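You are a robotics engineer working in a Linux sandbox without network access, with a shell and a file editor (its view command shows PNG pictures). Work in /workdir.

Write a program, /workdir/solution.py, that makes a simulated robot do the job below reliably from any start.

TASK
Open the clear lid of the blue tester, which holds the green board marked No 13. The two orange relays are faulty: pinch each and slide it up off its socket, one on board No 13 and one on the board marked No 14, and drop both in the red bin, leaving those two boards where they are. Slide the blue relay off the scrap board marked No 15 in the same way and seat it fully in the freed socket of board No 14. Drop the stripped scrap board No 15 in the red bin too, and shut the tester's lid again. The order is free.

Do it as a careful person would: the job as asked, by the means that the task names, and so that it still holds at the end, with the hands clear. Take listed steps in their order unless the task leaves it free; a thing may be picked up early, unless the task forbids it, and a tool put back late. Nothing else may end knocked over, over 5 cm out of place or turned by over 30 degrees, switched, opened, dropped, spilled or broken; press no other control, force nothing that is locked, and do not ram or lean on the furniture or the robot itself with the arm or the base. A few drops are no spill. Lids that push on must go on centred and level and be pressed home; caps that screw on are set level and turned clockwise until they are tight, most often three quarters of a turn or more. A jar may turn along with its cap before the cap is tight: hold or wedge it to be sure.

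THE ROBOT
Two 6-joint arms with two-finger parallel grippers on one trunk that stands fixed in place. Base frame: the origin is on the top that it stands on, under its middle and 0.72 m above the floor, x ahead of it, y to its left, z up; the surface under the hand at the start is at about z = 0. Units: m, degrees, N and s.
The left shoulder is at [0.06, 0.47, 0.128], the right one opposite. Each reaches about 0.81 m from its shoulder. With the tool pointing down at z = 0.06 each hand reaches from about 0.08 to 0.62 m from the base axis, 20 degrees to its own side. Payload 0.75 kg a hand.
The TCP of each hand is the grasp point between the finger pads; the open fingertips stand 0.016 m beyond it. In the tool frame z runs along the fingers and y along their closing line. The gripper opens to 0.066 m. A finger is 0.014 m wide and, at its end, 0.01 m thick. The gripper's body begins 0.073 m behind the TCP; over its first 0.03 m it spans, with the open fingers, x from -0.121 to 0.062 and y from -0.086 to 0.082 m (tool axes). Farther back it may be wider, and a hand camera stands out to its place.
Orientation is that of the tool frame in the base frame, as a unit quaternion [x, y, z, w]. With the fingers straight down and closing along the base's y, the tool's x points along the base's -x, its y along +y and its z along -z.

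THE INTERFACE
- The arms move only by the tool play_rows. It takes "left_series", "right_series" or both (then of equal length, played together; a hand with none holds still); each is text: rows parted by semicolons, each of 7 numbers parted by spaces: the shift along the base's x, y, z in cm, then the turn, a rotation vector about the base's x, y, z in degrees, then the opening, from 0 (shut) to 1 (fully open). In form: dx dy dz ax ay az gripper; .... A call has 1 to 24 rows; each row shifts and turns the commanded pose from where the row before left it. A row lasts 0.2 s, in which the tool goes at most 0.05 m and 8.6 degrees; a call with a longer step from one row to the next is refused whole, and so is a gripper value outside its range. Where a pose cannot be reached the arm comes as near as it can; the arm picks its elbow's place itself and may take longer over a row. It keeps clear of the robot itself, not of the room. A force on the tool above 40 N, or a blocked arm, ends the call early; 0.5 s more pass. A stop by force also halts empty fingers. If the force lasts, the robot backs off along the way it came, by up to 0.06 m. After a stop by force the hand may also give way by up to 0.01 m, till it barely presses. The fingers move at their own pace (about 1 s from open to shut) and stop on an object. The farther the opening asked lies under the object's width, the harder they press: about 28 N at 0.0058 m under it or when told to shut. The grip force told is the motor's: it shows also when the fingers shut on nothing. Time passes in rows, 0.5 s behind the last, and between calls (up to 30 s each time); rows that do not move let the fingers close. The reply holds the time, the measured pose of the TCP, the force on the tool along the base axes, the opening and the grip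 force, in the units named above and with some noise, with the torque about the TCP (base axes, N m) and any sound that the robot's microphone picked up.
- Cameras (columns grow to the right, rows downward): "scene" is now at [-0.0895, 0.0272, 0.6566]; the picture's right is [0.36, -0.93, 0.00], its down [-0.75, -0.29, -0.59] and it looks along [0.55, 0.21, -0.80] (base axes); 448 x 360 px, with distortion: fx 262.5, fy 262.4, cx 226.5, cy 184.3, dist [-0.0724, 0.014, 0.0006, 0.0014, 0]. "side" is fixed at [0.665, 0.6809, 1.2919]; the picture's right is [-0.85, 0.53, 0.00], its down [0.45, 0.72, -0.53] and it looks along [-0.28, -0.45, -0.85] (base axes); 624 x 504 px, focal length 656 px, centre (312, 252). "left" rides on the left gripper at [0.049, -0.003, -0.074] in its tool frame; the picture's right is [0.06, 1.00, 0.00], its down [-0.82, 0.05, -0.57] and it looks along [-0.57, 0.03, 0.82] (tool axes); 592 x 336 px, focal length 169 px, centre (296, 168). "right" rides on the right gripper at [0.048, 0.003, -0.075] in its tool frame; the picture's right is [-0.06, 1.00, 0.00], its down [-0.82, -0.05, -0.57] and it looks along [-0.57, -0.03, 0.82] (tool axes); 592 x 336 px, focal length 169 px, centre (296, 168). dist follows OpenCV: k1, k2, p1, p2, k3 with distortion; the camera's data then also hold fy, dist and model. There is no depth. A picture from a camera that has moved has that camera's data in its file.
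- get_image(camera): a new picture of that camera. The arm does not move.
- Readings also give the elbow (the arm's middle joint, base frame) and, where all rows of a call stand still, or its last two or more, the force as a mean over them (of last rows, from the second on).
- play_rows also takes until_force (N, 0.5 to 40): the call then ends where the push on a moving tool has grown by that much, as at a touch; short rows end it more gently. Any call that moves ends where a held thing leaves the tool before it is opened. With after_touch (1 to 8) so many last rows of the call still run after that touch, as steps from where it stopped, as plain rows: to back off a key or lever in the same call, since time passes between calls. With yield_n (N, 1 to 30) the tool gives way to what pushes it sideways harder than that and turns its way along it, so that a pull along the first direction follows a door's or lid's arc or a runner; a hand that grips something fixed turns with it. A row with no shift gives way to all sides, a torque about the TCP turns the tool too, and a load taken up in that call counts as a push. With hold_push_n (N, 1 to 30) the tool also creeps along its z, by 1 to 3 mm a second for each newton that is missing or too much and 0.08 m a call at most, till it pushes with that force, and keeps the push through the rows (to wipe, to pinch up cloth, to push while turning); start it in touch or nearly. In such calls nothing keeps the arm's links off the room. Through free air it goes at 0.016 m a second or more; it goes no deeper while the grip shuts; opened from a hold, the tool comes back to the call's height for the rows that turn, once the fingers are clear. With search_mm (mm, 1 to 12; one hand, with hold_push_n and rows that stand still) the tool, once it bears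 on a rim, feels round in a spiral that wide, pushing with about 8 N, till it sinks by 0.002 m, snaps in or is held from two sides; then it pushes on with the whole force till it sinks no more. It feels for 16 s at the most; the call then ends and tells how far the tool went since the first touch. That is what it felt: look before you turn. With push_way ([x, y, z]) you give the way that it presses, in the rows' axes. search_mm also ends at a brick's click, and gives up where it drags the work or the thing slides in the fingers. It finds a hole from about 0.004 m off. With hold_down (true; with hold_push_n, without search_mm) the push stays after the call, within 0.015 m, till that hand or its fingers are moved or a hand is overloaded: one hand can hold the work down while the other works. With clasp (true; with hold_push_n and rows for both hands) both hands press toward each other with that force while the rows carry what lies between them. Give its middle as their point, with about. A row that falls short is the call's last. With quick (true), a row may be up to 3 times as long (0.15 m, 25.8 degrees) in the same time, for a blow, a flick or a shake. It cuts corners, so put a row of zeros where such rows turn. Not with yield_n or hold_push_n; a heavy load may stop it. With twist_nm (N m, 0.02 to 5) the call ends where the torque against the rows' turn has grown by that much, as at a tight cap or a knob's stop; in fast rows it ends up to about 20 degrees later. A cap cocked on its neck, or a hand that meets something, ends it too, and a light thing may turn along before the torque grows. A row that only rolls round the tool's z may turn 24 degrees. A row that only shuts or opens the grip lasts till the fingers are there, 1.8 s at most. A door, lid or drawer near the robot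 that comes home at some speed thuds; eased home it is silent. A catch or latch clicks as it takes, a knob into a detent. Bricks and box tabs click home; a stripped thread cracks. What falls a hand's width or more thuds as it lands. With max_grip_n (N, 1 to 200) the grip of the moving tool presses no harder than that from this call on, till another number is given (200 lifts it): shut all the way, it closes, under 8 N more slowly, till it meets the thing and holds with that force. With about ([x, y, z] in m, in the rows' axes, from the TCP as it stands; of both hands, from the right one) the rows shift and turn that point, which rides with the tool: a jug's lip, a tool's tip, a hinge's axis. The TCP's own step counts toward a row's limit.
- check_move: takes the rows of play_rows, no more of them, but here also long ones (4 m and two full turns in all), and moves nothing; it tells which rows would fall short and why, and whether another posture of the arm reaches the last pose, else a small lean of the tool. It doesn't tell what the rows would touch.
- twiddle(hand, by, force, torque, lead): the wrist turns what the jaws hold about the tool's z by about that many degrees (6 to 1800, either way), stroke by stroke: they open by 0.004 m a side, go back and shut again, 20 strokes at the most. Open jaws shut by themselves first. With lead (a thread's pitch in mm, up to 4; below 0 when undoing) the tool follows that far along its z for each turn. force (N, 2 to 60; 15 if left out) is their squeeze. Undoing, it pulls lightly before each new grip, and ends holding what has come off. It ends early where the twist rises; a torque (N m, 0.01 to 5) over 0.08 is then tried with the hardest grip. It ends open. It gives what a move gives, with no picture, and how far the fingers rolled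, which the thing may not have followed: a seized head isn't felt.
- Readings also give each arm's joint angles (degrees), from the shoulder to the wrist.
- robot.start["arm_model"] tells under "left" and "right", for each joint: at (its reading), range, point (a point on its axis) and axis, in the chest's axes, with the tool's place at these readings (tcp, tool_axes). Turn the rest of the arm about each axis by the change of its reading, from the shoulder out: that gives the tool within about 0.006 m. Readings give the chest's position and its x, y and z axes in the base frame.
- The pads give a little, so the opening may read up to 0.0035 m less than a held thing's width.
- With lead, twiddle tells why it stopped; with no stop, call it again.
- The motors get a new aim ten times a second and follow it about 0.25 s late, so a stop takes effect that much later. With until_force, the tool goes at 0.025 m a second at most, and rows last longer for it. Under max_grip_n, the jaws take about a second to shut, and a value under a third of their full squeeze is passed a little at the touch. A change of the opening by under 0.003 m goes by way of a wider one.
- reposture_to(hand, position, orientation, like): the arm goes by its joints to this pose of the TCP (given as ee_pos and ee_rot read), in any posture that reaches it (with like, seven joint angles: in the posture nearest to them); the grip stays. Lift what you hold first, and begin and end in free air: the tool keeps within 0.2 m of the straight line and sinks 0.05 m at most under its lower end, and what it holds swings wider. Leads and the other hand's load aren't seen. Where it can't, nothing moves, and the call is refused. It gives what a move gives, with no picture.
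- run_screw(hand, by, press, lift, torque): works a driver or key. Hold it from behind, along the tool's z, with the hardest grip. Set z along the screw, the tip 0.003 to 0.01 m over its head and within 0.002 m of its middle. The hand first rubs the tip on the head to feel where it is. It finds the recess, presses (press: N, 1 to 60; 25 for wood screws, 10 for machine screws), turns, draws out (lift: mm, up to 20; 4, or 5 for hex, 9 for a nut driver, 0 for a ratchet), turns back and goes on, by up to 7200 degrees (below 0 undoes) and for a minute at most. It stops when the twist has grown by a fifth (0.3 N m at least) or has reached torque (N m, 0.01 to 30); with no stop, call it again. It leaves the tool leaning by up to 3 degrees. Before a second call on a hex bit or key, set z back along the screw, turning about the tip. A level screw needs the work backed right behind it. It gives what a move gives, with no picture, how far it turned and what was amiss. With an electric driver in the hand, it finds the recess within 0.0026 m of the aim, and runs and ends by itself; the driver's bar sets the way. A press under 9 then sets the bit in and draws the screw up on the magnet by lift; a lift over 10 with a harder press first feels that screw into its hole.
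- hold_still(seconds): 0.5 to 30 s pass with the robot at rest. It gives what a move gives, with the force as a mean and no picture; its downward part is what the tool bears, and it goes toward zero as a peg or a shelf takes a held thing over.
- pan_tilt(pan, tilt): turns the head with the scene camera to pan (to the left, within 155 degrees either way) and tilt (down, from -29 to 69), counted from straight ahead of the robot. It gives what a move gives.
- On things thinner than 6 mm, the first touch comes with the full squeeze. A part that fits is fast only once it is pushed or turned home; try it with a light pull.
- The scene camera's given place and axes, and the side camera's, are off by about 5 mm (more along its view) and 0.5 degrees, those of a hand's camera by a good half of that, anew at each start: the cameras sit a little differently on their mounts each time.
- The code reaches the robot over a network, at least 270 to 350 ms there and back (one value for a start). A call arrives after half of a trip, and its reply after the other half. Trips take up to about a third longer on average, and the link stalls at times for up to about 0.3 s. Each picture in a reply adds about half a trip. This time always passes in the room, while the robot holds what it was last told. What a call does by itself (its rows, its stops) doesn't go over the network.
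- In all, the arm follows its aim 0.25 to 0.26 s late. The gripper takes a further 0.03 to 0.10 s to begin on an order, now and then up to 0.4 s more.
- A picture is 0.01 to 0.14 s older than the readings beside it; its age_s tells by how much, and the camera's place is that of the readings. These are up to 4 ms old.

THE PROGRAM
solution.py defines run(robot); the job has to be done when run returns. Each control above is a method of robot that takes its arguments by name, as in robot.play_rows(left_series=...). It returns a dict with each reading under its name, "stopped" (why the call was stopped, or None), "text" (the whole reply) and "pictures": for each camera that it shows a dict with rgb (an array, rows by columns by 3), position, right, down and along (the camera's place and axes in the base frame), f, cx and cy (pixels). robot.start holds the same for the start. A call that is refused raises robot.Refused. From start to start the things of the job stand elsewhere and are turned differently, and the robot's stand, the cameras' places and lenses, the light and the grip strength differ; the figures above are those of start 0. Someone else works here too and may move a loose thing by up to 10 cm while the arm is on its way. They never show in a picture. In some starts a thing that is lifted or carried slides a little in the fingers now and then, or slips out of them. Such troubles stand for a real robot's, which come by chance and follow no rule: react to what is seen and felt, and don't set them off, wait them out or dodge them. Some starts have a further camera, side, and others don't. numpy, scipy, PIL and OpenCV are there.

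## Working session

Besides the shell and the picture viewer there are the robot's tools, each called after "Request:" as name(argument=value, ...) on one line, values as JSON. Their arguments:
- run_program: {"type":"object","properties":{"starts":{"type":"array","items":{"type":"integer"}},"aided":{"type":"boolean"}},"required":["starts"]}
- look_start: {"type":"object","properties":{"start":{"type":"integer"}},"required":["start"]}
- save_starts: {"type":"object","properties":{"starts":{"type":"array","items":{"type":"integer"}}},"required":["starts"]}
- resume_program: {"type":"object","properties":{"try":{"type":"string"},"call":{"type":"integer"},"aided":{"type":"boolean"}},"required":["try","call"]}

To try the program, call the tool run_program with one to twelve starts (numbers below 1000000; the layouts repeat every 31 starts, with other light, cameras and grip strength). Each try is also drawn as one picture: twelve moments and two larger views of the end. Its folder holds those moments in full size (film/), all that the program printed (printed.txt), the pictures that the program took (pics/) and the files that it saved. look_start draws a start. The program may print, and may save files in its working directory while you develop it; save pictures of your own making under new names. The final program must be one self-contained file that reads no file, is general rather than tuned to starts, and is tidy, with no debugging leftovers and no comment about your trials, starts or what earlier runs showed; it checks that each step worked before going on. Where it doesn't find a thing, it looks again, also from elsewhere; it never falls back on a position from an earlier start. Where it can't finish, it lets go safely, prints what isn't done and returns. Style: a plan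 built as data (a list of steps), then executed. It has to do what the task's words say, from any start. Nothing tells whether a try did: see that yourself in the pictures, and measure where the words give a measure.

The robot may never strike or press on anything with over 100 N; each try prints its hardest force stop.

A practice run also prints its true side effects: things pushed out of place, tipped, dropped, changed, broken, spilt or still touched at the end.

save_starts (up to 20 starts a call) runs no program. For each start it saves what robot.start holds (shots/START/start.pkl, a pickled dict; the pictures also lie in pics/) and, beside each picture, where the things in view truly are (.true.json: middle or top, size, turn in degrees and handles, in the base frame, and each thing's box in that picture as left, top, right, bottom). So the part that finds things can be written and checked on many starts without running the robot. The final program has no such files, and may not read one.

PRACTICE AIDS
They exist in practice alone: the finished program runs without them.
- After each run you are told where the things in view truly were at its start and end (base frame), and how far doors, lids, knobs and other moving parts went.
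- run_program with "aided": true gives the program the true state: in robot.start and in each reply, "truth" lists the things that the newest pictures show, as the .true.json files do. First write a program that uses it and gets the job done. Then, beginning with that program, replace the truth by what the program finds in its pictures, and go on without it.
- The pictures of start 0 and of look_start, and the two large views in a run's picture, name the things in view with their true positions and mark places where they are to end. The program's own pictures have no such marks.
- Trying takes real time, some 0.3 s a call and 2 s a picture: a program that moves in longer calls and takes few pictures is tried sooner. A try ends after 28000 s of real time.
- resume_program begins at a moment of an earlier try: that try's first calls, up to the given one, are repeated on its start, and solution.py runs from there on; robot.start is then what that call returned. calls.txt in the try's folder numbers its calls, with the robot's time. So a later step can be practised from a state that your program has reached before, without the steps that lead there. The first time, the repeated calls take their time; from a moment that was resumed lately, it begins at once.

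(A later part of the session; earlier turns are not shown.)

Request:
run_program(starts=[2,5,6], aided=true)

```text
start 2: the program ran to its end; ended at 657 s after 298 calls; force stops 0; side effects: none; picture: runs/011_start2/film.png
truly, at the start (base frame, m): tester lid middle [0.386, 0.37, 0.089], turned to -0.0 degrees (shut 0.0, open 85.0); relay middle [0.392, 0.422, 0.069], turned -90.0 degrees; reject bin middle [0.406, -0.095, 0.063], turned 85.0 degrees; relay middle [0.222, 0.152, 0.017], turned -90.0 degrees; relay middle [0.382, 0.152, 0.017], turned -90.0 degrees; relay socket of board No 14 top [0.222, 0.152, 0.002], turned -90.0 degrees; circuit board middle [0.38, 0.1, 0.01], turned -90.0 degrees; lid middle [0.43, -0.52, 0.236], turned -90.0 degrees; deionised water bottle middle [0.43, -0.52, 0.122], turned -90.0 degrees; tester power switch middle [0.267, 0.285, 0.071], turned to 0.0 degrees (shut 0.0, open 90.0); tester start button middle [0.267, 0.335, 0.061], slid to -0.0 (shut 0.0, open 0.004); antistatic brush middle [0.27, -0.55, 0.018], turned -90.0 degrees; spare gripper jaw middle [0.26, -0.46, 0.006], turned -90.0 degrees; stock bin middle [0.315, -0.295, 0.063], turned -90.0 degrees; circuit board middle [0.39, 0.37, 0.062], turned -90.0 degrees; relay middle [0.29, -0.321, 0.019], turned -92.0 degrees
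truly, at the end (base frame, m): tester lid middle [0.386, 0.37, 0.089], turned to -0.0 degrees (shut 0.0, open 85.0); relay middle [0.325, -0.067, 0.02], turned 122.0 degrees; reject bin middle [0.406, -0.095, 0.063], turned 85.0 degrees; relay middle [0.447, -0.068, 0.029], turned 100.0 degrees; relay middle [0.382, 0.152, 0.017], turned -90.0 degrees; relay socket of board No 14 top [0.222, 0.151, 0.002], turned -91.0 degrees; circuit board middle [0.38, 0.1, 0.01], turned -90.0 degrees; lid middle [0.43, -0.52, 0.236], turned -90.0 degrees; board tester plug middle [0.558, 0.05, 0.046], turned -90.0 degrees; relay middle [0.365, -0.269, 0.019], turned -84.0 degrees; loader magazine door middle [0.662, -0.117, 0.303], turned to 0.0 degrees (shut 0.0, open 90.0); deionised water bottle middle [0.43, -0.52, 0.122], turned -90.0 degrees; stock bin middle [0.315, -0.295, 0.063], turned -90.0 degrees; relay middle [0.285, -0.267, 0.019], turned -100.0 degrees; relay middle [0.37, -0.323, 0.019], turned -76.0 degrees; antistatic brush middle [0.27, -0.55, 0.018], turned -90.0 degrees
truly, parts that move: tester lid turns from 0 (shut) to 85 (open) degrees: -0 at the start, -0 to 83.9 on the way, -0 at the end; tester power switch turns from 0 (shut) to 90 (open) degrees: 0 at the start, 0 to 0 on the way, 0 at the end; tester start button slides from 0 (shut) to 4 (open) mm: -0 at the start, -0 to -0 on the way, -0 at the end; loader magazine door turns from 0 (shut) to 90 (open) degrees: 0 at the start, 0 to 0 on the way, 0 at the end
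#49   setback: the relay does not show in the bin
#73   setback: the relay does not show in the bin
#97   setback: the relay does not show in the bin
#121   setback: the relay does not show in the bin
#178   setback: no orange relay shows on board No 14
#202   setback: the relay does not show in the bin
#226   setback: the relay does not show in the bin
#250   setback: the relay does not show in the bin
#274   setback: the relay does not show in the bin
#298   setback: the relay does not show in the bin
#298 NOT DONE: drop the relay of board No 14 in the bin

start 5: the program ran to its end; ended at 356 s after 142 calls; force stops 0; side effects: none; picture: runs/011_start5/film.png
truly, at the start (base frame, m): tester lid middle [0.386, 0.42, 0.089], turned to -0.0 degrees (shut 0.0, open 85.0); relay middle [0.392, 0.472, 0.069], turned -90.0 degrees; reject bin middle [0.249, -0.049, 0.063], turned -74.0 degrees; relay middle [0.222, 0.202, 0.017], turned -90.0 degrees; relay middle [0.382, 0.202, 0.017], turned -90.0 degrees; relay socket of board No 14 top [0.222, 0.202, 0.002], turned -90.0 degrees; circuit board middle [0.38, 0.15, 0.01], turned -90.0 degrees; lid middle [0.43, -0.47, 0.236], turned -90.0 degrees; deionised water bottle middle [0.43, -0.47, 0.122], turned -90.0 degrees; tester power switch middle [0.267, 0.335, 0.071], turned to 0.0 degrees (shut 0.0, open 90.0); tester start button middle [0.267, 0.385, 0.061], slid to -0.0 (shut 0.0, open 0.004); antistatic brush middle [0.27, -0.5, 0.018], turned -90.0 degrees; spare gripper jaw middle [0.26, -0.41, 0.006], turned -90.0 degrees; circuit board middle [0.39, 0.42, 0.062], turned -90.0 degrees; board tester middle [0.355, 0.42, 0.035], turned -90.0 degrees; circuit board middle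 [0.435, -0.66, 0.064], turned -90.0 degrees
truly, at the end (base frame, m): tester lid middle [0.386, 0.42, 0.089], turned to -0.0 degrees (shut 0.0, open 85.0); relay middle [0.181, -0.09, 0.02], turned -35.0 degrees; reject bin middle [0.249, -0.049, 0.063], turned -74.0 degrees; relay middle [0.27, -0.038, 0.019], turned -55.0 degrees; relay middle [0.222, 0.202, 0.017], turned -90.0 degrees; relay socket of board No 14 top [0.222, 0.202, 0.002], turned -90.0 degrees; circuit board middle [0.237, -0.036, 0.045], turned -164.0 degrees; lid middle [0.43, -0.47, 0.236], turned -90.0 degrees; tester power switch middle [0.267, 0.335, 0.071], turned to 0.0 degrees (shut 0.0, open 90.0); tester start button middle [0.267, 0.385, 0.061], slid to -0.0 (shut 0.0, open 0.004); deionised water bottle middle [0.43, -0.47, 0.122], turned -90.0 degrees; antistatic brush middle [0.27, -0.5, 0.018], turned -90.0 degrees; circuit board middle [0.388, 0.419, 0.062], turned -90.0 degrees; board tester middle [0.355, 0.42, 0.035], turned -90.0 degrees; spare gripper jaw middle [0.26, -0.41, 0.006], turned -90.0 degrees; circuit board middle [0.22, 0.15, 0.01], turned -90.0 degrees
truly, parts that move: tester lid turns from 0 (shut) to 85 (open) degrees: -0 at the start, -0 to 85 on the way, -0 at the end; tester power switch turns from 0 (shut) to 90 (open) degrees: 0 at the start, 0 to 0 on the way, 0 at the end; tester start button slides from 0 (shut) to 4 (open) mm: -0 at the start, -0 to -0 on the way, -0 at the end

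start 6: the program ran to its end; ended at 534 s after 252 calls; force stops 0; side effects: none; picture: runs/011_start6/film.png
truly, at the start (base frame, m): tester lid middle [0.386, 0.42, 0.089], turned to -0.0 degrees (shut 0.0, open 85.0); relay middle [0.392, 0.472, 0.069], turned -90.0 degrees; reject bin middle [0.198, -0.067, 0.063], turned 84.0 degrees; relay middle [0.222, 0.202, 0.017], turned -90.0 degrees; relay middle [0.382, 0.202, 0.017], turned -90.0 degrees; relay socket of board No 14 top [0.222, 0.202, 0.002], turned -90.0 degrees; circuit board middle [0.38, 0.15, 0.01], turned -90.0 degrees; lid middle [0.43, -0.47, 0.236], turned -90.0 degrees; deionised water bottle middle [0.43, -0.47, 0.122], turned -90.0 degrees; tester start button middle [0.267, 0.385, 0.061], slid to -0.0 (shut 0.0, open 0.004); tester power switch middle [0.267, 0.335, 0.071], turned to 0.0 degrees (shut 0.0, open 90.0); antistatic brush middle [0.27, -0.5, 0.018], turned -90.0 degrees; circuit board middle [0.39, 0.42, 0.062], turned -90.0 degrees; spare gripper jaw middle [0.26, -0.41, 0.006], turned -90.0 degrees; board tester middle [0.355, 0.42, 0.035], turned -90.0 degrees; circuit board middle [0.435, -0.66, 0.064], turned -90.0 degrees
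truly, at the end (base frame, m): tester lid middle [0.385, 0.42, 0.089], turned to -0.0 degrees (shut 0.0, open 85.0); relay middle [0.106, -0.036, 0.02], turned -171.0 degrees; reject bin middle [0.197, -0.067, 0.063], turned 84.0 degrees; relay middle [0.214, -0.103, 0.019], turned -146.0 degrees; relay middle [0.382, 0.202, 0.017], turned -90.0 degrees; relay socket of board No 14 top [0.222, 0.203, 0.002], turned -90.0 degrees; circuit board middle [0.38, 0.15, 0.01], turned -90.0 degrees; lid middle [0.43, -0.47, 0.236], turned -90.0 degrees; relay middle [0.285, -0.217, 0.019], turned -100.0 degrees; deionised water bottle middle [0.43, -0.47, 0.122], turned -90.0 degrees; stock bin middle [0.315, -0.245, 0.063], turned -90.0 degrees; relay middle [0.29, -0.271, 0.019], turned -92.0 degrees; relay middle [0.365, -0.219, 0.019], turned -84.0 degrees; circuit board middle [0.22, 0.151, 0.01], turned -90.0 degrees; antistatic brush middle [0.27, -0.5, 0.018], turned -90.0 degrees; relay middle [0.37, -0.273, 0.019], turned -76.0 degrees
truly, parts that move: tester lid turns from 0 (shut) to 85 (open) degrees: -0 at the start, -0 to 83 on the way, -0 at the end; tester start button slides from 0 (shut) to 4 (open) mm: -0 at the start, -0 to -0 on the way, -0 at the end; tester power switch turns from 0 (shut) to 90 (open) degrees: 0 at the start, 0 to 0 on the way, 0 at the end
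#52   setback: the relay does not show in the bin
#76   setback: the relay does not show in the bin
#132   setback: no orange relay shows on board No 14
#156   setback: the relay does not show in the bin
#180   setback: the relay does not show in the bin
#204   setback: the relay does not show in the bin
#228   setback: the relay does not show in the bin
#252   setback: the relay does not show in the bin
#252 NOT DONE: drop the relay of board No 14 in the bin
```

```bash
cd /workdir; ls; ls runs | tail -20; wc -l src/*.py; cat src/a_head.py src/b_vision.py
```

```text
body.py
explib.py
explib2.py
pics
runs
shots
solution.py
src
src_v1
start0
tools
view
003_start0
004_start0
005_start0
006_start0
006_start1
006_start3
007_start0
008_start1
008_start2
008_start3
008_start4
008_start5
008_start6
008_start7
008_start8
009_start1
010_start1
011_start2
011_start5
011_start6
   72 src/a_head.py
  399 src/b_vision.py
  156 src/c_arm.py
  488 src/d_job.py
   41 src/z_dev.py
   34 src/z_exp.py
 1190 total
"""Relay repair at the tester bench, done with the left arm.

Lengths are in metres, angles in degrees and poses are 4x4 matrices in the base frame. The scene
camera tells roughly where things lie; the hand camera measures each one just before it is touched.
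"""
import itertools

import cv2
import numpy as np
from scipy.ndimage import map_coordinates
from scipy.spatial import cKDTree
from scipy.spatial.transform import Rotation

# Shapes. A board's frame lies under its middle, with y along it toward the relay's socket.
BOARD_HALF = np.array([0.059, 0.079])
BOARD_TOP = 0.0016
BOARD_DOTS = 0.001 * np.array([
    (-34.3, 58.4), (-41.2, 45.8), (1.8, 24.7), (37.2, 22.9), (34.5, 21.5), (-25.4, 20.9),
    (26.5, 19.1), (-31.6, 16.4), (0.4, 15.5), (-17.4, 14.6), (22.1, 14.0), (-11.8, 12.3),
    (-53.9, 12.0), (15.2, 11.6), (36.1, 11.1), (-6.2, 5.6), (-6.9, 2.3), (10.9, -0.2),
    (-10.5, -0.6), (17.1, -0.7), (5.3, -7.6), (-19.5, -9.4), (-11.6, -9.5), (-53.0, -9.7),
    (22.1, -10.7), (15.3, -11.2), (3.8, -12.5), (-0.8, -16.6), (8.8, -17.3), (-51.3, -17.7),
    (-26.0, -18.6), (-3.0, -20.0), (23.6, -22.5), (16.0, -24.6), (42.3, -29.1), (30.4, -30.9),
    (-19.2, -31.0), (14.0, -32.1), (25.2, -32.7), (-16.7, -34.1), (32.7, -34.3), (41.6, -34.3),
    (29.1, -39.1), (-18.6, -39.7), (-50.7, -39.8), (12.2, -40.2), (-26.0, -41.5), (-10.5, -41.7),
    (21.9, -41.8), (-35.2, -42.1), (47.7, -45.1), (-1.1, -45.7), (-50.2, -47.4), (-25.6, -49.7),
    (-37.4, -50.3), (14.8, -50.3), (4.6, -50.9), (-14.5, -51.4), (24.7, -51.7), (40.9, -52.2),
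    (-47.6, -56.3), (26.7, -61.0), (35.0, -61.8), (17.4, -62.4), (-3.9, -62.8), (-35.8, -63.6),
    (42.7, -64.3), (-28.3, -64.7), (-11.8, -66.5), (-53.9, -68.3), (26.5, -71.4), (-21.5, -71.8),
    (46.2, -72.3), (-35.4, -72.9), (-45.9, -74.1), (-3.3, -75.4), (-28.1, -75.4), (6.9, -76.0)])
BOARD_PADS = np.array([(-0.055, -0.075), (-0.055, 0.075), (0.055, -0.075), (0.055, 0.075)])
CAPACITORS = [(-0.044, 0.0045, 0.022), (-0.044, -0.025, 0.022), (0.039, -0.012, 0.022)]
SOCKET_DEPTH = 0.006
CORNERS = np.array(list(itertools.product((-1, 1), repeat=3)))
RELAY_HALF = np.array([0.025, 0.016, 0.015])
RELAY_SEAT = np.array([0.002, 0.052, 0.0166])
RELAY = [CORNERS * RELAY_HALF]
RELAY_FOOT = RELAY[0][::2]
RELAY_LABEL = np.stack(np.mgrid[-42:43, -26:27, 30:31], -1)[:, :, 0] * 0.0005
BIN_HALF, BIN_RIM = np.array([0.1175, 0.075]), 0.125
BIN = [CORNERS * half + middle for half, middle in (
    ((0.1175, 0.075, 0.0325), (0, 0, 0.0325)), ((0.002, 0.075, 0.0625), (-0.1155, 0, 0.0625)),
    ((0.1175, 0.002, 0.0625), (0, -0.073, 0.0625)), ((0.1175, 0.002, 0.0625), (0, 0.073, 0.0625)))]

# The tester, in the frame of the board that it holds.
CRADLE_HEIGHT = 0.052
HINGE = np.array([0.081, 0.0, 0.012])
BAR, BAR_HALF = np.array([-0.063, 0.0, 0.080]), 0.03
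LID_OPEN = 83

# The gripper, in the tool's frame.
JAW_SPAN, PAD_MIDDLE = 0.066, 0.004
OPEN_FINGERS = [np.array([(0.0091, 0.033, 0.0155), (-0.0006, 0.033, 0.0153), (-0.006, 0.033, -0.0195),
                          (0.0145, 0.0475, -0.0095)]) * (1, side, 1) for side in (-1, 1)]

# Boxes (lowest corner, highest corner) round things, for keeping clear of them.
FINGER_BOXES = [((-0.003, 0, 0), (0.011, 0.01, 0.016)), ((-0.007, 0, -0.025), (0.018, 0.02, 0)),
                ((-0.02, 0, -0.073), (0.028, 0.042, -0.025))]
PALM_BOXES = [((-0.035, -0.086, -0.11), (0.035, 0.086, -0.073)), ((-0.121, -0.025, -0.11), (0.07, 0.025, -0.073))]
BENCH_BOX = ((-2, -2, -1), (2, 2, 0))
BOARD_BOX = ((*-BOARD_HALF, 0), (*BOARD_HALF, BOARD_TOP))
CAPACITOR_BOXES = [((-0.051, -0.032, 0), (-0.037, 0.012, 0.024)), ((0.033, -0.018, 0), (0.045, 0.008, 0.024))]
RELAY_BOX = (-RELAY_HALF, RELAY_HALF)
TESTER_BOXES = [((-0.16, -0.115, -0.052), (0.09, 0.115, 0.001)), ((-0.145, -0.107, 0), (-0.1, -0.013, 0.032))]
LID_BOXES = [((-0.024, -0.105, -0.079), (0.144, 0.105, -0.02)), ((-0.005, -0.04, -0.02), (0.005, 0.04, 0.005))]
BIN_BOX = ((*-BIN_HALF - 0.005, 0), (*BIN_HALF + 0.005, BIN_RIM + 0.012))
MARGIN = 0.012
TRAVEL_HEIGHT = 0.19

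# The part of the bench within the left arm's reach, and places from which to search it.
WORK_MIDDLE, WORK_HALF = np.array([0.33, 0.25]), (0.25, 0.45)
LOOKOUTS = [(x, y) for y in (0.15, 0.3, 0.45, 0.0) for x in (0.22, 0.35)]

# ---------------------------------------------------------------- geometry

inv = np.linalg.inv
norm = np.linalg.norm


def frame(shift=(0, 0, 0), turn=(0, 0, 0)):
    """The pose with this shift and this rotation vector."""
    pose = np.eye(4)
    pose[:3, :3] = cv2.Rodrigues(np.radians(np.array(turn, float)))[0]
    pose[:3, 3] = shift
    return pose


def placed(pose, points):
    return np.asarray(points) @ pose[:3, :3].T + pose[:3, 3]


def turn_of(pose):
    return Rotation.from_matrix(pose[:3, :3]).as_rotvec(degrees=True)


def heading(pose):
    return np.degrees(np.arctan2(pose[1, 0], pose[0, 0]))


def moved(pose, shift):
    """The pose shifted along the base's axes."""
    return frame(shift) @ pose


def pointing(place, lean=0, spin=0):
    """A tool pose with the fingers down; lean tips the wrist toward +x and spin turns the jaws from y."""
    return frame(place, (0, lean, 0)) @ frame(turn=(0, 0, spin)) @ frame(turn=(0, 180, 0))


def backed(tool, distance):
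    return tool @ frame((0, 0, -distance))


def tilt_of(pose):
    return np.degrees(np.arccos(np.clip(pose[2, 2], -1, 1)))


def at_height(points, z):
    return np.column_stack([points, np.full(len(points), z)])


def apart(pose, other):
    """The distance and the angle between two poses."""
    return norm((pose - other)[:3, 3]), norm(turn_of(pose @ inv(other)))


def between(poses, step):
    """Poses at most a step apart on the straight way through these, without the first."""
    for here, goal in zip(poses, poses[1:]):
        shift, turn = (goal - here)[:3, 3], turn_of(goal @ inv(here))
        count = int(max(norm(shift) / step, norm(turn) / min(8, 200 * step))) + 1
        for share in np.arange(1, count + 1) / count:
            yield frame(here[:3, 3] + share * shift, share * turn) @ moved(here, -here[:3, 3])


def lattice(*boxes):
    """Points that fill these boxes."""
    sides = [[np.linspace(low, high, int((high - low) / 0.013) + 2) for low, high in zip(*box)] for box in boxes]
    return np.array([point for side in sides for point in itertools.product(*side)])


def crowding(points, blocks):
    """By how much these points fall short of the margin, summed over blocks: (pose, box)."""
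    total = 0.0
    for pose, (low, high) in blocks:
        local = placed(inv(pose), points)
        total += max(0.0, MARGIN - np.maximum(low - local, local - high).max(1).min())
    return total


# ---------------------------------------------------------------- vision

def blur(image, sigma):
    return cv2.GaussianBlur(image, (0, 0), sigma)


def tint(rgb, colour):
    """How strongly each pixel has this colour, whatever its brightness: above 0 where it has."""
    r, g, b = np.moveaxis(rgb, -1, 0)
    excess = {"green": np.minimum(g - r, 2.5 * (g - b)) - 0.08 * g,
              "red": r - np.maximum(g, b) - 3 * np.abs(g - b) - 0.15 * r,
              "orange": np.minimum(r - g, 2 * (g - b)) - 0.29 * r,
              "blue": b - g - 0.22 * b}[colour]
    return excess / (rgb.max(-1) + 20)


class View:
    """A picture together with the pose of the camera that took it."""

    def __init__(self, picture):
        self.rgb = picture["rgb"].astype(np.float32)
        self.focal = np.array([picture["f"], picture.get("fy", picture["f"])])
        self.centre = np.array([picture["cx"], picture["cy"]]) - 0.5
        self.dist = np.array(picture.get("dist", np.zeros(5)), float)
        axes = np.column_stack([picture["right"], picture["down"], picture["along"]])
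        self.camera = frame(picture["position"], Rotation.from_matrix(axes).as_rotvec(degrees=True))

    def project(self, points):
        """The pixels (column, row) at which these points show."""
        local = placed(inv(self.camera), points)
        x, y = np.moveaxis(local[..., :2] / np.maximum(local[..., 2:], 1e-3), -1, 0)
        if self.dist.any():
            k1, k2, p1, p2, k3 = self.dist
            r = np.minimum(x * x + y * y, 2.5)
            gain = 1 + r * (k1 + r * (k2 + r * k3))
            x, y = (x * gain + 2 * p1 * x * y + p2 * (r + 2 * x * x),
                    y * gain + 2 * p2 * x * y + p1 * (r + 2 * y * y))
        return np.stack([x, y], -1) * self.focal + self.centre

    def on_level(self, pixel, z):
        """The point at height z that shows at this pixel."""
        lens = np.array([[self.focal[0], 0, self.centre[0]], [0, self.focal[1], self.centre[1]], [0, 0, 1]])
        ray = cv2.undistortPoints(np.array([[pixel]], float), lens, self.dist)
        ray = self.camera[:3, :3] @ np.append(ray, 1)
        return self.camera[:3, 3] + ray * (z - self.camera[2, 3]) / min(ray[2], -1e-3)

    def flat(self, plane, half, step):
        """The picture redrawn on a plane's xy, and the place in that plane of each cell."""
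        cells = np.stack(np.meshgrid(*(np.arange(-h, h, step) for h in half), [0.0], indexing="ij"), -1)[:, :, 0]
        pixels = self.project(placed(plane, cells)).clip(-9, 9999).astype(np.float32)
        return cv2.remap(self.rgb, pixels, None, cv2.INTER_CUBIC).clip(0, 255), cells[..., :2]


def sample(image, pixels):
    return map_coordinates(image, [pixels[..., 1], pixels[..., 0]], float, order=1, cval=np.nan)


def adjust(pose, misfit, spread, scale, first):
    """The pose that makes most of misfit(pose) small, held to the first guess by spread (m, degrees)."""
    def trial(x):
        return first @ frame(*(x * spread).reshape(2, 3))

    offset = inv(first) @ pose
    x = np.r_[offset[:3, 3], turn_of(offset)] / spread
    for _ in range(5):
        error = misfit(trial(x)) / scale
        slope = np.array([misfit(trial(x + 1e-3 * axis)) / scale - error for axis in np.eye(6)]) / 1e-3
        weighted = slope / (1 + error ** 2)
        x -= np.linalg.solve(weighted @ slope.T + np.eye(6), weighted @ error + x)
    return trial(x)


def bright_spots(image, cells, size):
    """Where round bright spots of this radius lie on green, strongest first."""
    step = cells[0, 1, 1] - cells[0, 0, 1]
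    s = blur(image[..., 0], 0.7 * size / step) - blur(image[..., 0], 1.6 * size / step)
    around = blur(image, 4 * size / step)
    peak = (s == cv2.dilate(s, np.ones((7, 7)))) & (s > 1.5) & (around[..., 1] > around[..., 0] + 8)
    i, j = np.nonzero(np.pad(peak[1:-1, 1:-1], 1))
    gi, gj = (s[i + 1, j] - s[i - 1, j]) / 2, (s[i, j + 1] - s[i, j - 1]) / 2
    ii, jj = s[i + 1, j] + s[i - 1, j] - 2 * s[i, j], s[i, j + 1] + s[i, j - 1] - 2 * s[i, j]
    ij = (s[i + 1, j + 1] + s[i - 1, j - 1] - s[i + 1, j - 1] - s[i - 1, j + 1]) / 4
    det = ii * jj - ij ** 2
    spots = cells[i, j] - step * np.column_stack([jj * gi - ij * gj, ii * gj - ij * gi]) / (det[:, None] + 1e-9)
    is_round = det > 0.15 * (ii + jj) ** 2
    return spots[is_round][np.argsort(-s[i, j][is_round])]


def likely_layings(spots, reach, turn):
    """The shifts, turns and scales that lay most of a board's dots on these spots."""
    weight = 1 / np.sqrt(cKDTree(spots).query_ball_point(spots, 0.006, return_length=True))
    edges = np.arange(-reach, reach, 0.0007)
    found = []
    for angle, scale in itertools.product(np.arange(-turn, turn + 1, 2.0), np.arange(0.92, 1.09, 0.027)):
        laid = scale * BOARD_DOTS @ frame(turn=(0, 0, angle))[:2, :2].T
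        gaps = (spots[:, None] - laid).reshape(-1, 2)
        bins = ((gaps + reach) / 0.0007).astype(int)
        inside = (np.abs(gaps) < reach - 0.0007).all(1)
        votes = np.bincount(bins[inside] @ (len(edges), 1), np.repeat(weight, len(laid))[inside], len(edges) ** 2)
        votes = votes.reshape(len(edges), -1).astype(np.float32)
        votes = blur(votes, 1.2) - blur(votes, 5)
        i, j = np.unravel_index(votes.argmax(), votes.shape)
        found.append((votes[i, j], edges[[i, j]] + 0.00035, angle, scale))
    return [laying[1:] for laying in sorted(found, key=lambda laying: -laying[0])[:4]]


def match_marks(view, board, first, groups, radii):
    """Fits the board's marks to the spots seen; gives its pose and the number of marks that agree."""
    for radius in radii:
        points, pixels = [], []
        for marks, seen in groups:
            if len(seen):
                marks = at_height(marks, BOARD_TOP)
                shown = view.project(placed(board, marks))
                size = norm(view.project(placed(board, marks + (0, radius, 0))) - shown, axis=1)
                gap, nearest = cKDTree(seen).query(shown)
                points.append(marks[gap < size])
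                pixels.append(seen[nearest[gap < size]])
        points, pixels = np.concatenate(points), np.concatenate(pixels)
        if len(points) < 8:
            return board, 0
        board = adjust(board, lambda pose: (view.project(placed(pose, points)) - pixels).ravel(),
                       (0.05, 0.05, 0.01, 3, 3, 20), max(0.2, 300 * radius), first)
    return board, int((norm(view.project(placed(board, points)) - pixels, axis=1) < 0.45).sum())


def fit_board(view, guess, reach=0.035, turn=12):
    """A board's pose from the dots and corner pads printed on it, or None."""
    def marks_seen(board, margin):
        top = board @ frame((0, 0, BOARD_TOP))
        image, cells = view.flat(top, BOARD_HALF + margin, 0.0003)
        dots, pads = bright_spots(image, cells, 0.00056)[:450], bright_spots(image, cells, 0.0016)[:60]
        return dots, [(marks, view.project(placed(top, at_height(spots, 0))))
                      for marks, spots in ((BOARD_DOTS, dots), (BOARD_PADS, pads))]

    dots, groups = marks_seen(guess, reach)
    if len(dots) < 20:
        return None
    fits = []
    for shift, angle, scale in likely_layings(dots, reach, turn):
        board = guess @ frame((*shift, 0), (0, 0, angle))
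        board[:3, 3] += (view.camera[:3, 3] - board[:3, 3]) * (1 - 1 / scale)
        fits.append(match_marks(view, board, board, groups, (0.002, 0.002, 0.0014, 0.001)))
    board = max(fits, key=lambda fit: fit[1])[0]
    board, count = match_marks(view, board, board, marks_seen(board, 0.003)[1], (0.001, 0.001, 0.0006))
    return board if count >= 25 else None


def silhouette(view, shape, pose):
    """The pixels that a shape (a list of convex solids) covers."""
    mask = np.zeros(view.rgb.shape[:2], np.uint8)
    for solid in shape:
        pixels = view.project(placed(pose, solid)).clip(-4000, 4000)
        cv2.fillConvexPoly(mask, cv2.convexHull(np.int32(16 * pixels)), 1, shift=4)
    return mask


def outline(view, shape, pose):
    """Points of a shape that lie on its outline in the picture, with the outward direction there."""
    points, normals = [], []
    for solid in shape:
        pixels = view.project(placed(pose, solid))
        ring = cv2.convexHull(pixels.astype(np.float32), returnPoints=False).ravel()
        for a, b in zip(ring, np.roll(ring, -1)):
            along = pixels[b] - pixels[a]
            shares = np.linspace(0.07, 0.93, min(40, int(norm(along) / 2.5)))
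            points += [solid[a] + share * (solid[b] - solid[a]) for share in shares]
            normals += [np.array([along[1], -along[0]]) / (norm(along) + 1e-9)] * len(shares)
    points, normals = np.reshape(points, (-1, 3)), np.reshape(normals, (-1, 2))
    beyond = view.project(placed(pose, points)) + 2.5 * normals
    free = sample(silhouette(view, shape, pose).astype(float), beyond) < 0.1
    return points[free], normals[free]


def fit_outline(view, score, shape, pose, spread, reaches):
    """Lays a shape's outline where score falls from 1 to 0; gives the pose and the share that fits."""
    first, share = pose, 0.0
    for reach in reaches:
        points, normals = outline(view, shape, pose)
        pixels = view.project(placed(pose, points))
        steps = np.arange(-reach - 1.5, reach + 1.6, 0.25)
        profile = sample(score, pixels[:, None] + steps[:, None] * normals[:, None])
        fall, steps = np.nan_to_num(profile[:, :-12] - profile[:, 12:]), steps[6:-6]
        if not len(points) or (fall.max(1) > 0.3).sum() < 12:
            return pose, 0.0
        best = (fall * (1 - 0.4 * np.abs(steps) / reach)).argmax(1)
        height = fall[np.arange(len(best)), best]
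        weight = np.maximum(fall - height[:, None] / 2, 0) * (np.abs(steps - steps[best, None]) < 2.5) + 1e-9
        edge = (pixels * normals).sum(1) + weight @ steps / weight.sum(1)

        def misfit(trial):
            return ((view.project(placed(trial, points)) * normals).sum(1) - edge)[height > 0.3]

        pose = adjust(pose, misfit, spread, max(0.5, reach / 5), first)
        share = (np.abs(misfit(pose)) < 1).sum() / max(20, np.isfinite(profile).all(1).sum())
    return pose, share


def coloured(view, colour, behind_arm=False):
    """A score that is 1 on this colour and 0 off it; unknown where the arm and its relay may hide it."""
    score = np.clip(0.5 + tint(view.rgb, colour) / 0.25, 0, 1)
    if behind_arm:
        dark = (view.rgb.max(-1) < 100) & (np.ptp(view.rgb, axis=-1) < 22)
        hidden = dark | (blur(tint(view.rgb, "orange"), 1) > 0)
        score[cv2.dilate(hidden.astype(np.uint8), np.ones((3, 3))) > 0] = np.nan
    return score


def overlap(view, score, shape, pose, patch):
    """How well a shape's silhouette and a patch of colour cover each other, from 0 to 1."""
    mask = (silhouette(view, shape, pose) > 0) & np.isfinite(score)
    return (mask & (score > 0.5)).sum() / max(1, (mask | patch).sum())


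def patches(score, least):
    """The patches of at least so many pixels where score is high, largest first: (mask, middle)."""
    count, labels, stats, middles = cv2.connectedComponentsWithStats((score > 0.5).astype(np.uint8))
    order = sorted(range(1, count), key=lambda k: -stats[k, cv2.CC_STAT_AREA])
    return [(labels == k, middles[k]) for k in order if stats[k, cv2.CC_STAT_AREA] >= least]


FLAT = (0.1, 0.1, 1e-5, 1e-3, 1e-3, 40)


def find_bin(view):
    """The red bin's pose from a picture that shows most of it, or None."""
    score = coloured(view, "red", behind_arm=True)
    for patch, middle in patches(score, 500)[:2]:
        guesses = [frame((*view.on_level(middle, 0.06)[:2], 0), (0, 0, yaw)) for yaw in range(0, 360, 30)]
        poses = [fit_outline(view, score, BIN, guess, FLAT, (16, 10, 6, 3, 2))[0] for guess in guesses]
        covers = [overlap(view, score, BIN, pose, patch) for pose in poses]
        if max(covers) > 0.72:
            return poses[int(np.argmax(covers))]
    return None


def area_in_bin(view, bin_pose, colour):
    """How much of the bin's floor is covered by this colour, in square metres."""
    image, _ = view.flat(bin_pose @ frame((0, 0, 0.02)), BIN_HALF, 0.002)
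    return (tint(image, colour) > 0).sum() * 0.002 ** 2


def find_relays(view, colour):
    """The poses of the relays of this colour that show whole, however they lie."""
    score = cv2.morphologyEx(coloured(view, colour), cv2.MORPH_CLOSE, np.ones((5, 5)))
    lyings = [frame(turn=(0, 0, yaw)) @ frame(turn=(0, pitch, 0)) for yaw, pitch in
              ((0, 0), (30, 0), (60, 0), (90, 0), (120, 0), (150, 0), (0, 90), (45, 90))]
    for patch, middle in patches(score, 150)[:8]:
        fits = []
        for lying in lyings:
            place = view.on_level(middle, 0.03)
            size = silhouette(view, RELAY, moved(lying, place)).sum() / patch.sum()
            place += (place - view.camera[:3, 3]) * (np.sqrt(size) - 1)
            if -0.07 < place[2] < 0.16 and (np.abs(place[:2] - WORK_MIDDLE) < WORK_HALF).all():
                pose, _ = fit_outline(view, score, RELAY, moved(lying, place), (0.02, 0.02, 0.02, 10, 10, 15),
                                      (10, 6, 4, 2, 2))
                fits.append((overlap(view, score, RELAY, pose, patch), pose))
        cover, pose = max(fits, key=lambda fit: fit[0], default=(0, None))
        if cover > 0.78 and -0.01 < pose[2, 3] < 0.14:
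            yield pose


def label_of(view, relay):
    """The white print on top of a blue relay, as it shows if the relay has this pose."""
    pixels = view.project(placed(relay, RELAY_LABEL))
    return np.nan_to_num(sample(view.rgb[..., 0], pixels) / (sample(view.rgb[..., 2], pixels) + 15))


def fit_label(view, label, guess):
    """The blue relay's pose from its print as seen before, or None."""
    def strokes(image, sigma):
        detail = blur(image, sigma) - blur(image, 3 * sigma + 2)
        return detail[::2, ::2].ravel() / (detail.std() + 1e-6)

    pose = guess
    for sigma in (4, 4, 2, 1):
        wanted = strokes(label, sigma)
        pose = adjust(pose, lambda trial: strokes(label_of(view, trial), sigma) - wanted,
                      (0.005, 0.003, 0.005, 3, 10, 3), 1.0, guess)
    return pose if (strokes(label_of(view, pose), 1) * wanted).mean() > 0.7 else None


def green_places(view, z):
    """Where boards seem to lie at height z, clearest first."""
    step = 0.005
    image, cells = view.flat(frame((*WORK_MIDDLE, z)), WORK_HALF, step)
    green = blur((tint(image, "green") > 0).astype(np.float32), 0.035 / step)
    peaks = (green == cv2.dilate(green, np.ones((17, 17)))) & (green > 0.2)
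    return cells[peaks][np.argsort(-green[peaks])] + WORK_MIDDLE


def lid_pose(tester, angle):
    """The frame of the lid's handle bar when the lid stands at this angle."""
    return tester @ frame(HINGE, (0, angle, 0)) @ frame(BAR - HINGE)


def fit_lid(view, tester, expected):
    """The lid's angle, from where its dark handle shows (first sought near the angle expected), or None."""
    light = np.log(view.rgb.max(-1) + 10)
    along = np.linspace(-1, 1, 21)[:, None] * (0, BAR_HALF, 0)
    angles, contrasts = np.arange(-2, 88, 0.5), []
    for angle in angles:
        bar = placed(lid_pose(tester, angle), along)
        side = np.cross(bar[0] - bar[-1], bar - view.camera[:3, 3])
        side /= norm(side, axis=1, keepdims=True)
        left, right, *core = (sample(light, view.project(bar + side * shift))
                              for shift in (-0.0058, 0.0058, -0.0025, 0, 0.0025))
        contrasts.append(np.nan_to_num(np.minimum(left, right) - np.mean(core, 0)).clip(-0.3, 0.8).mean())
    for reach in (10, 90):
        near = np.where(np.abs(angles - expected) < reach, contrasts, 0)
        if near.max() > 0.24:
            return angles[near.argmax()]
    return None


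def fit_mount(view, tool, brightness):
    """Where the hand camera truly sits on the tool, from the outline of the open fingers, or None."""
    darkness = 1 - np.clip((brightness - 50) / 90, 0, 1)
    seen, share = fit_outline(view, darkness, OPEN_FINGERS, tool, (0.005, 0.005, 0.004, 0.01, 0.01, 0.01),
                              (14, 8, 4, 2, 2))
    return inv(seen) @ view.camera if share > 0.45 else None
```

```bash
cd /workdir; cat src/c_arm.py src/z_dev.py tools/build.sh
```

```text
# ---------------------------------------------------------------- the arm

class Setback(Exception):
    """A step did not go as planned; it may be tried again."""


class Arm:
    """The left arm, steered in true poses despite its soft joints and its offset readings."""

    def __init__(self, robot):
        self.robot = robot
        model, chest = robot.start["arm_model"]["left"], np.array(robot.start["chest position"])
        self.real = norm(model["axis"], axis=1) > 0.5
        self.axes = np.array(model["axis"])[self.real]
        self.axes /= norm(self.axes, axis=1, keepdims=True)
        self.points = np.array(model["point"])[self.real] + chest
        self.low, self.high = np.array(model["range"])[self.real].T
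        self.home_joints = np.array(model["at"])[self.real]
        self.home = frame(model["tcp"] + chest,
                          Rotation.from_matrix(np.transpose(model["tool_axes"])).as_rotvec(degrees=True))
        # By how much each joint's command must lead it when it turns forward (row 0) or back (row 1).
        self.lead = np.array([[0.15, 0.0, 0.05, 0.15, 0.2, 0.2], [-0.15, -1.7, -0.75, -0.15, -0.2, -0.3]])
        # What the readings lack of the true pose, as last seen.
        self.tilt, self.rise = np.eye(3), 0.0
        self.jaws, self.command = 1.0, None
        self.note(robot.start)

    def note(self, reply):
        self.read = frame(reply["left_ee_pos"], Rotation.from_quat(reply["left_ee_rot"]).as_rotvec(degrees=True))
        self.angles, self.opening = list(reply["left_joint angles"]), reply["left_opening"]
        return reply

    @property
    def tool(self):
        pose = moved(self.read, (0, 0, self.rise))
        pose[:3, :3] = self.tilt @ pose[:3, :3]
        return pose

    def as_read(self, tool):
        pose = moved(tool, (0, 0, -self.rise))
        pose[:3, :3] = self.tilt.T @ pose[:3, :3]
        return pose

    def forward(self, joints):
        """The tool's pose at these joint angles, and how it changes with each (per radian)."""
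        pose, axes, points = np.eye(4), [], []
        for axis, point, change in zip(self.axes, self.points, joints - self.home_joints):
            axes.append(pose[:3, :3] @ axis)
            points.append(placed(pose, point))
            pose = pose @ frame(point, axis * change) @ frame(-point)
        pose = pose @ self.home
        return pose, np.hstack([np.cross(axes, pose[:3, 3] - np.array(points)), axes]).T

    def solve(self, goal, joints):
        """The joint angles near these that give a pose."""
        for _ in range(30):
            pose, slope = self.forward(joints)
            error = np.r_[goal[:3, 3] - pose[:3, 3], np.radians(turn_of(goal @ inv(pose)))]
            if norm(error) < 1e-5:
                return joints
            change = np.degrees(np.linalg.solve(slope.T @ slope + 1e-6 * np.eye(6), slope.T @ error))
            joints = joints + change * min(1, 15 / np.abs(change).max())
        raise Setback("a pose is out of reach")

    def route(self, tools, step):
        """The joint angles on the straight way from here through these poses."""
        path = [self.solve(self.read, np.array(self.angles)[self.real])]
        for pose in between([self.read, *map(self.as_read, tools)], step):
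            path.append(self.solve(pose, path[-1]))

    def reaches(self, *tools):
        """Whether the arm gets through these poses within its joints' ranges and without flipping its wrist."""
        try:
            path = self.route(tools, 0.03)
        except Setback:
            return False
        return (path > self.low + 4).all() and (path < self.high - 4).all() and np.abs(np.diff(path, axis=0)).max() < 25

    def eased(self, tool):
        """The pose, with the wrist tipped toward the shoulder as far as it takes to reach it."""
        shoulder, elbow, wrist = self.points[[1, 2, 4]]
        reach = norm(elbow - shoulder) + norm(wrist - elbow) - 0.02
        axis = np.cross((0, 0, 1), shoulder - tool[:3, 3])
        for lean in range(0, 50, 2):
            tipped = frame(tool[:3, 3], lean * axis / norm(axis)) @ moved(tool, -tool[:3, 3])
            if norm(placed(self.as_read(tipped) @ inv(self.home), wrist) - shoulder) < reach:
                break
        return tipped

    def raised(self, tool, height=TRAVEL_HEIGHT):
        return self.eased(moved(tool, (0, 0, max(0, height - tool[2, 3]))))

    def body(self, jaws):
        """Points of the gripper, in the tool's frame."""
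        finger = lattice(*FINGER_BOXES) + (0, jaws * JAW_SPAN / 2, 0)
        return np.vstack([finger, finger * (1, -1, 1), lattice(*PALM_BOXES)])

    def play(self, commands, **options):
        """Sends commanded poses as rows."""
        commands = list(between([self.command, *commands], 0.045))
        for start in range(0, len(commands), 24):
            rows, last, self.command = [], self.command, None
            for command in commands[start:start + 24]:
                row = [*(100 * (command - last)[:3, 3]), *turn_of(command @ inv(last)), self.jaws]
                rows.append(" ".join(f"{value:.4f}" for value in row))
                last = command
            reply = self.note(self.robot.play_rows(left_series="; ".join(rows), **options))
            if reply["stopped"]:
                raise Setback(reply["stopped"])
            self.command = last
            if self.jaws == 0 and self.empty:
                raise Setback("the fingers are empty")

    @property
    def empty(self):
        return self.opening < 0.004

    def anchor(self):
        """Rows are relative, so the commanded pose must be known: sets it anew if it isn't."""
        if self.command is None:
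            self.command = here = self.read
            self.note(self.robot.reposture_to(hand="left", position=here[:3, 3].tolist(), like=self.angles,
                                              orientation=Rotation.from_matrix(here[:3, :3]).as_quat().tolist()))

    def glide(self, *tools, step=0.03, free=True):
        """Moves straight through these poses. Free of contact, it learns the leads from where it ends."""
        self.anchor()
        path = self.route(tools, step)
        ways = np.clip(np.diff(path, axis=0) / 0.03, -1, 1)
        middle, half = self.lead.mean(0), (self.lead[0] - self.lead[1]) / 2
        aims = [path[0] + ways[0] * half, *(path[1:] + ways * half), *[path[-1] + ways[-1] * half] * 2, path[-1]]
        self.play([self.forward(aim + middle)[0] for aim in aims])
        if free:
            short = np.clip(path[-1] - self.solve(self.read, path[-1]), -1, 1)
            self.lead += 0.6 * short * [ways[-1] == 1, ways[-1] == -1]
            self.lead = np.array([self.lead.max(0).clip(-0.8, 0.8), self.lead.min(0).clip(-3.5, 0.3)])

    def settle(self, tool, within=0.0015, step=0.01):
        """Goes to a pose and corrects until the readings agree with it."""
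        for _ in range(4):
            self.glide(tool, step=step)
            distance, angle = apart(self.tool, tool)
            if distance < within and angle < 1:
                return

    def travel(self, tool, height=TRAVEL_HEIGHT):
        """Goes up, across above everything and down to a pose."""
        self.glide(self.raised(self.tool, height), self.raised(tool, height), self.eased(tool))

    def grip(self, jaws, force=200):
        self.anchor()
        self.jaws = jaws
        self.play([self.command] * 2, max_grip_n=force)


import builtins
np.set_printoptions(precision=1, suppress=True, linewidth=200)
_F=open('trace.txt','w')
class LOG: time=0; n=0; count=0; share=0
def T(*a): builtins.print(f"#{LOG.n} t{LOG.time:.0f}",*a,file=_F,flush=True)
def print(*a):
    T('==',*a)
    if 'setback' in a[0] or 'NOT' in a[0].upper(): builtins.print(f"#{LOG.n}",*a)
def P(p): return 'None' if p is None else f"{p[:3,3]*1000}{turn_of(p)}"
def D(p,q): return 'None' if p is None else f"{(p-q)[:3,3]*1000}{turn_of(p@inv(q))}"
def wrap(owner,name,after):
    f=owner[name] if isinstance(owner,dict) else getattr(owner,name)
    def g(*a,**k):
        r=f(*a,**k); after(r,*a,**k); return r
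    owner.__setitem__(name,g) if isinstance(owner,dict) else setattr(owner,name,g)
G=globals()
wrap(Arm,'glide',lambda r,s,*t,**k:T(' to',t[-1][:3,3]*1000,'lean %.0f'%(180-tilt_of(t[-1])),'err',D(s.tool,t[-1]),'op %.1f'%(s.opening*1000)))
wrap(G,'match_marks',lambda r,*a:setattr(LOG,'count',r[1]))
wrap(G,'fit_outline',lambda r,*a:setattr(LOG,'share',r[1]))
wrap(G,'fit_board',lambda r,v,g,**k:T('    board',LOG.count,D(r,g) if not k else P(r)))
wrap(G,'fit_lid',lambda r,*a:T('    lid',r))
wrap(G,'fit_mount',lambda r,*a:T('    mount',P(r),LOG.share))
wrap(G,'fit_label',lambda r,v,l,g:T('    label',D(r,g)))
wrap(Bench,'watch_bin',lambda r,s:T('    watch_bin',r,'%.2f'%LOG.share,P(s.bin)))
wrap(Bench,'see_bin',lambda r,s,c:T('    see_bin','%.4f %.2f'%(r,LOG.share),P(s.bin)))
wrap(Bench,'find_stray',lambda r,s,c:T('    stray',P(r)))
wrap(Job,'foot',lambda r,*a:T('    foot',r.mean(0)*1000,'off %.1f high %.1f'%(np.abs(r[:,:2]).max()*1000,r[:,2].max()*1000)))
class Proxy:
    def __init__(s, robot): s.r=robot; s.start=robot.start; s.Refused=robot.Refused
    def __getattr__(s, name):
        def call(**kw):
            r=getattr(s.r,name)(**kw); LOG.n+=1; LOG.time=r.get('time',LOG.time)
            extra=[l for l in r['text'].split('\n') if not l.startswith(('left_','right_','chest','head','time','left joints'))]
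            if name!='get_image' and extra: T("TEXT",extra)
            if name=='get_image' and r.get('truth'): T('      truth',' '.join(f"{t['name'][:5]}{t['centre']}{t.get('yaw',t.get('now'))}/{t.get('tilt','')}" for t in r['truth'] if t['name'] in('relay','circuit board') and t['centre'][1]>-0.18))
            return r
        return call
_run=run
def run(robot): _run(Proxy(robot))
#!/bin/bash
cd /workdir; cat src/[a-y]_*.py > solution.py; cp solution.py tools/sol.py
if [ -n "$1" ]; then cat "$1" >> solution.py; fi
```

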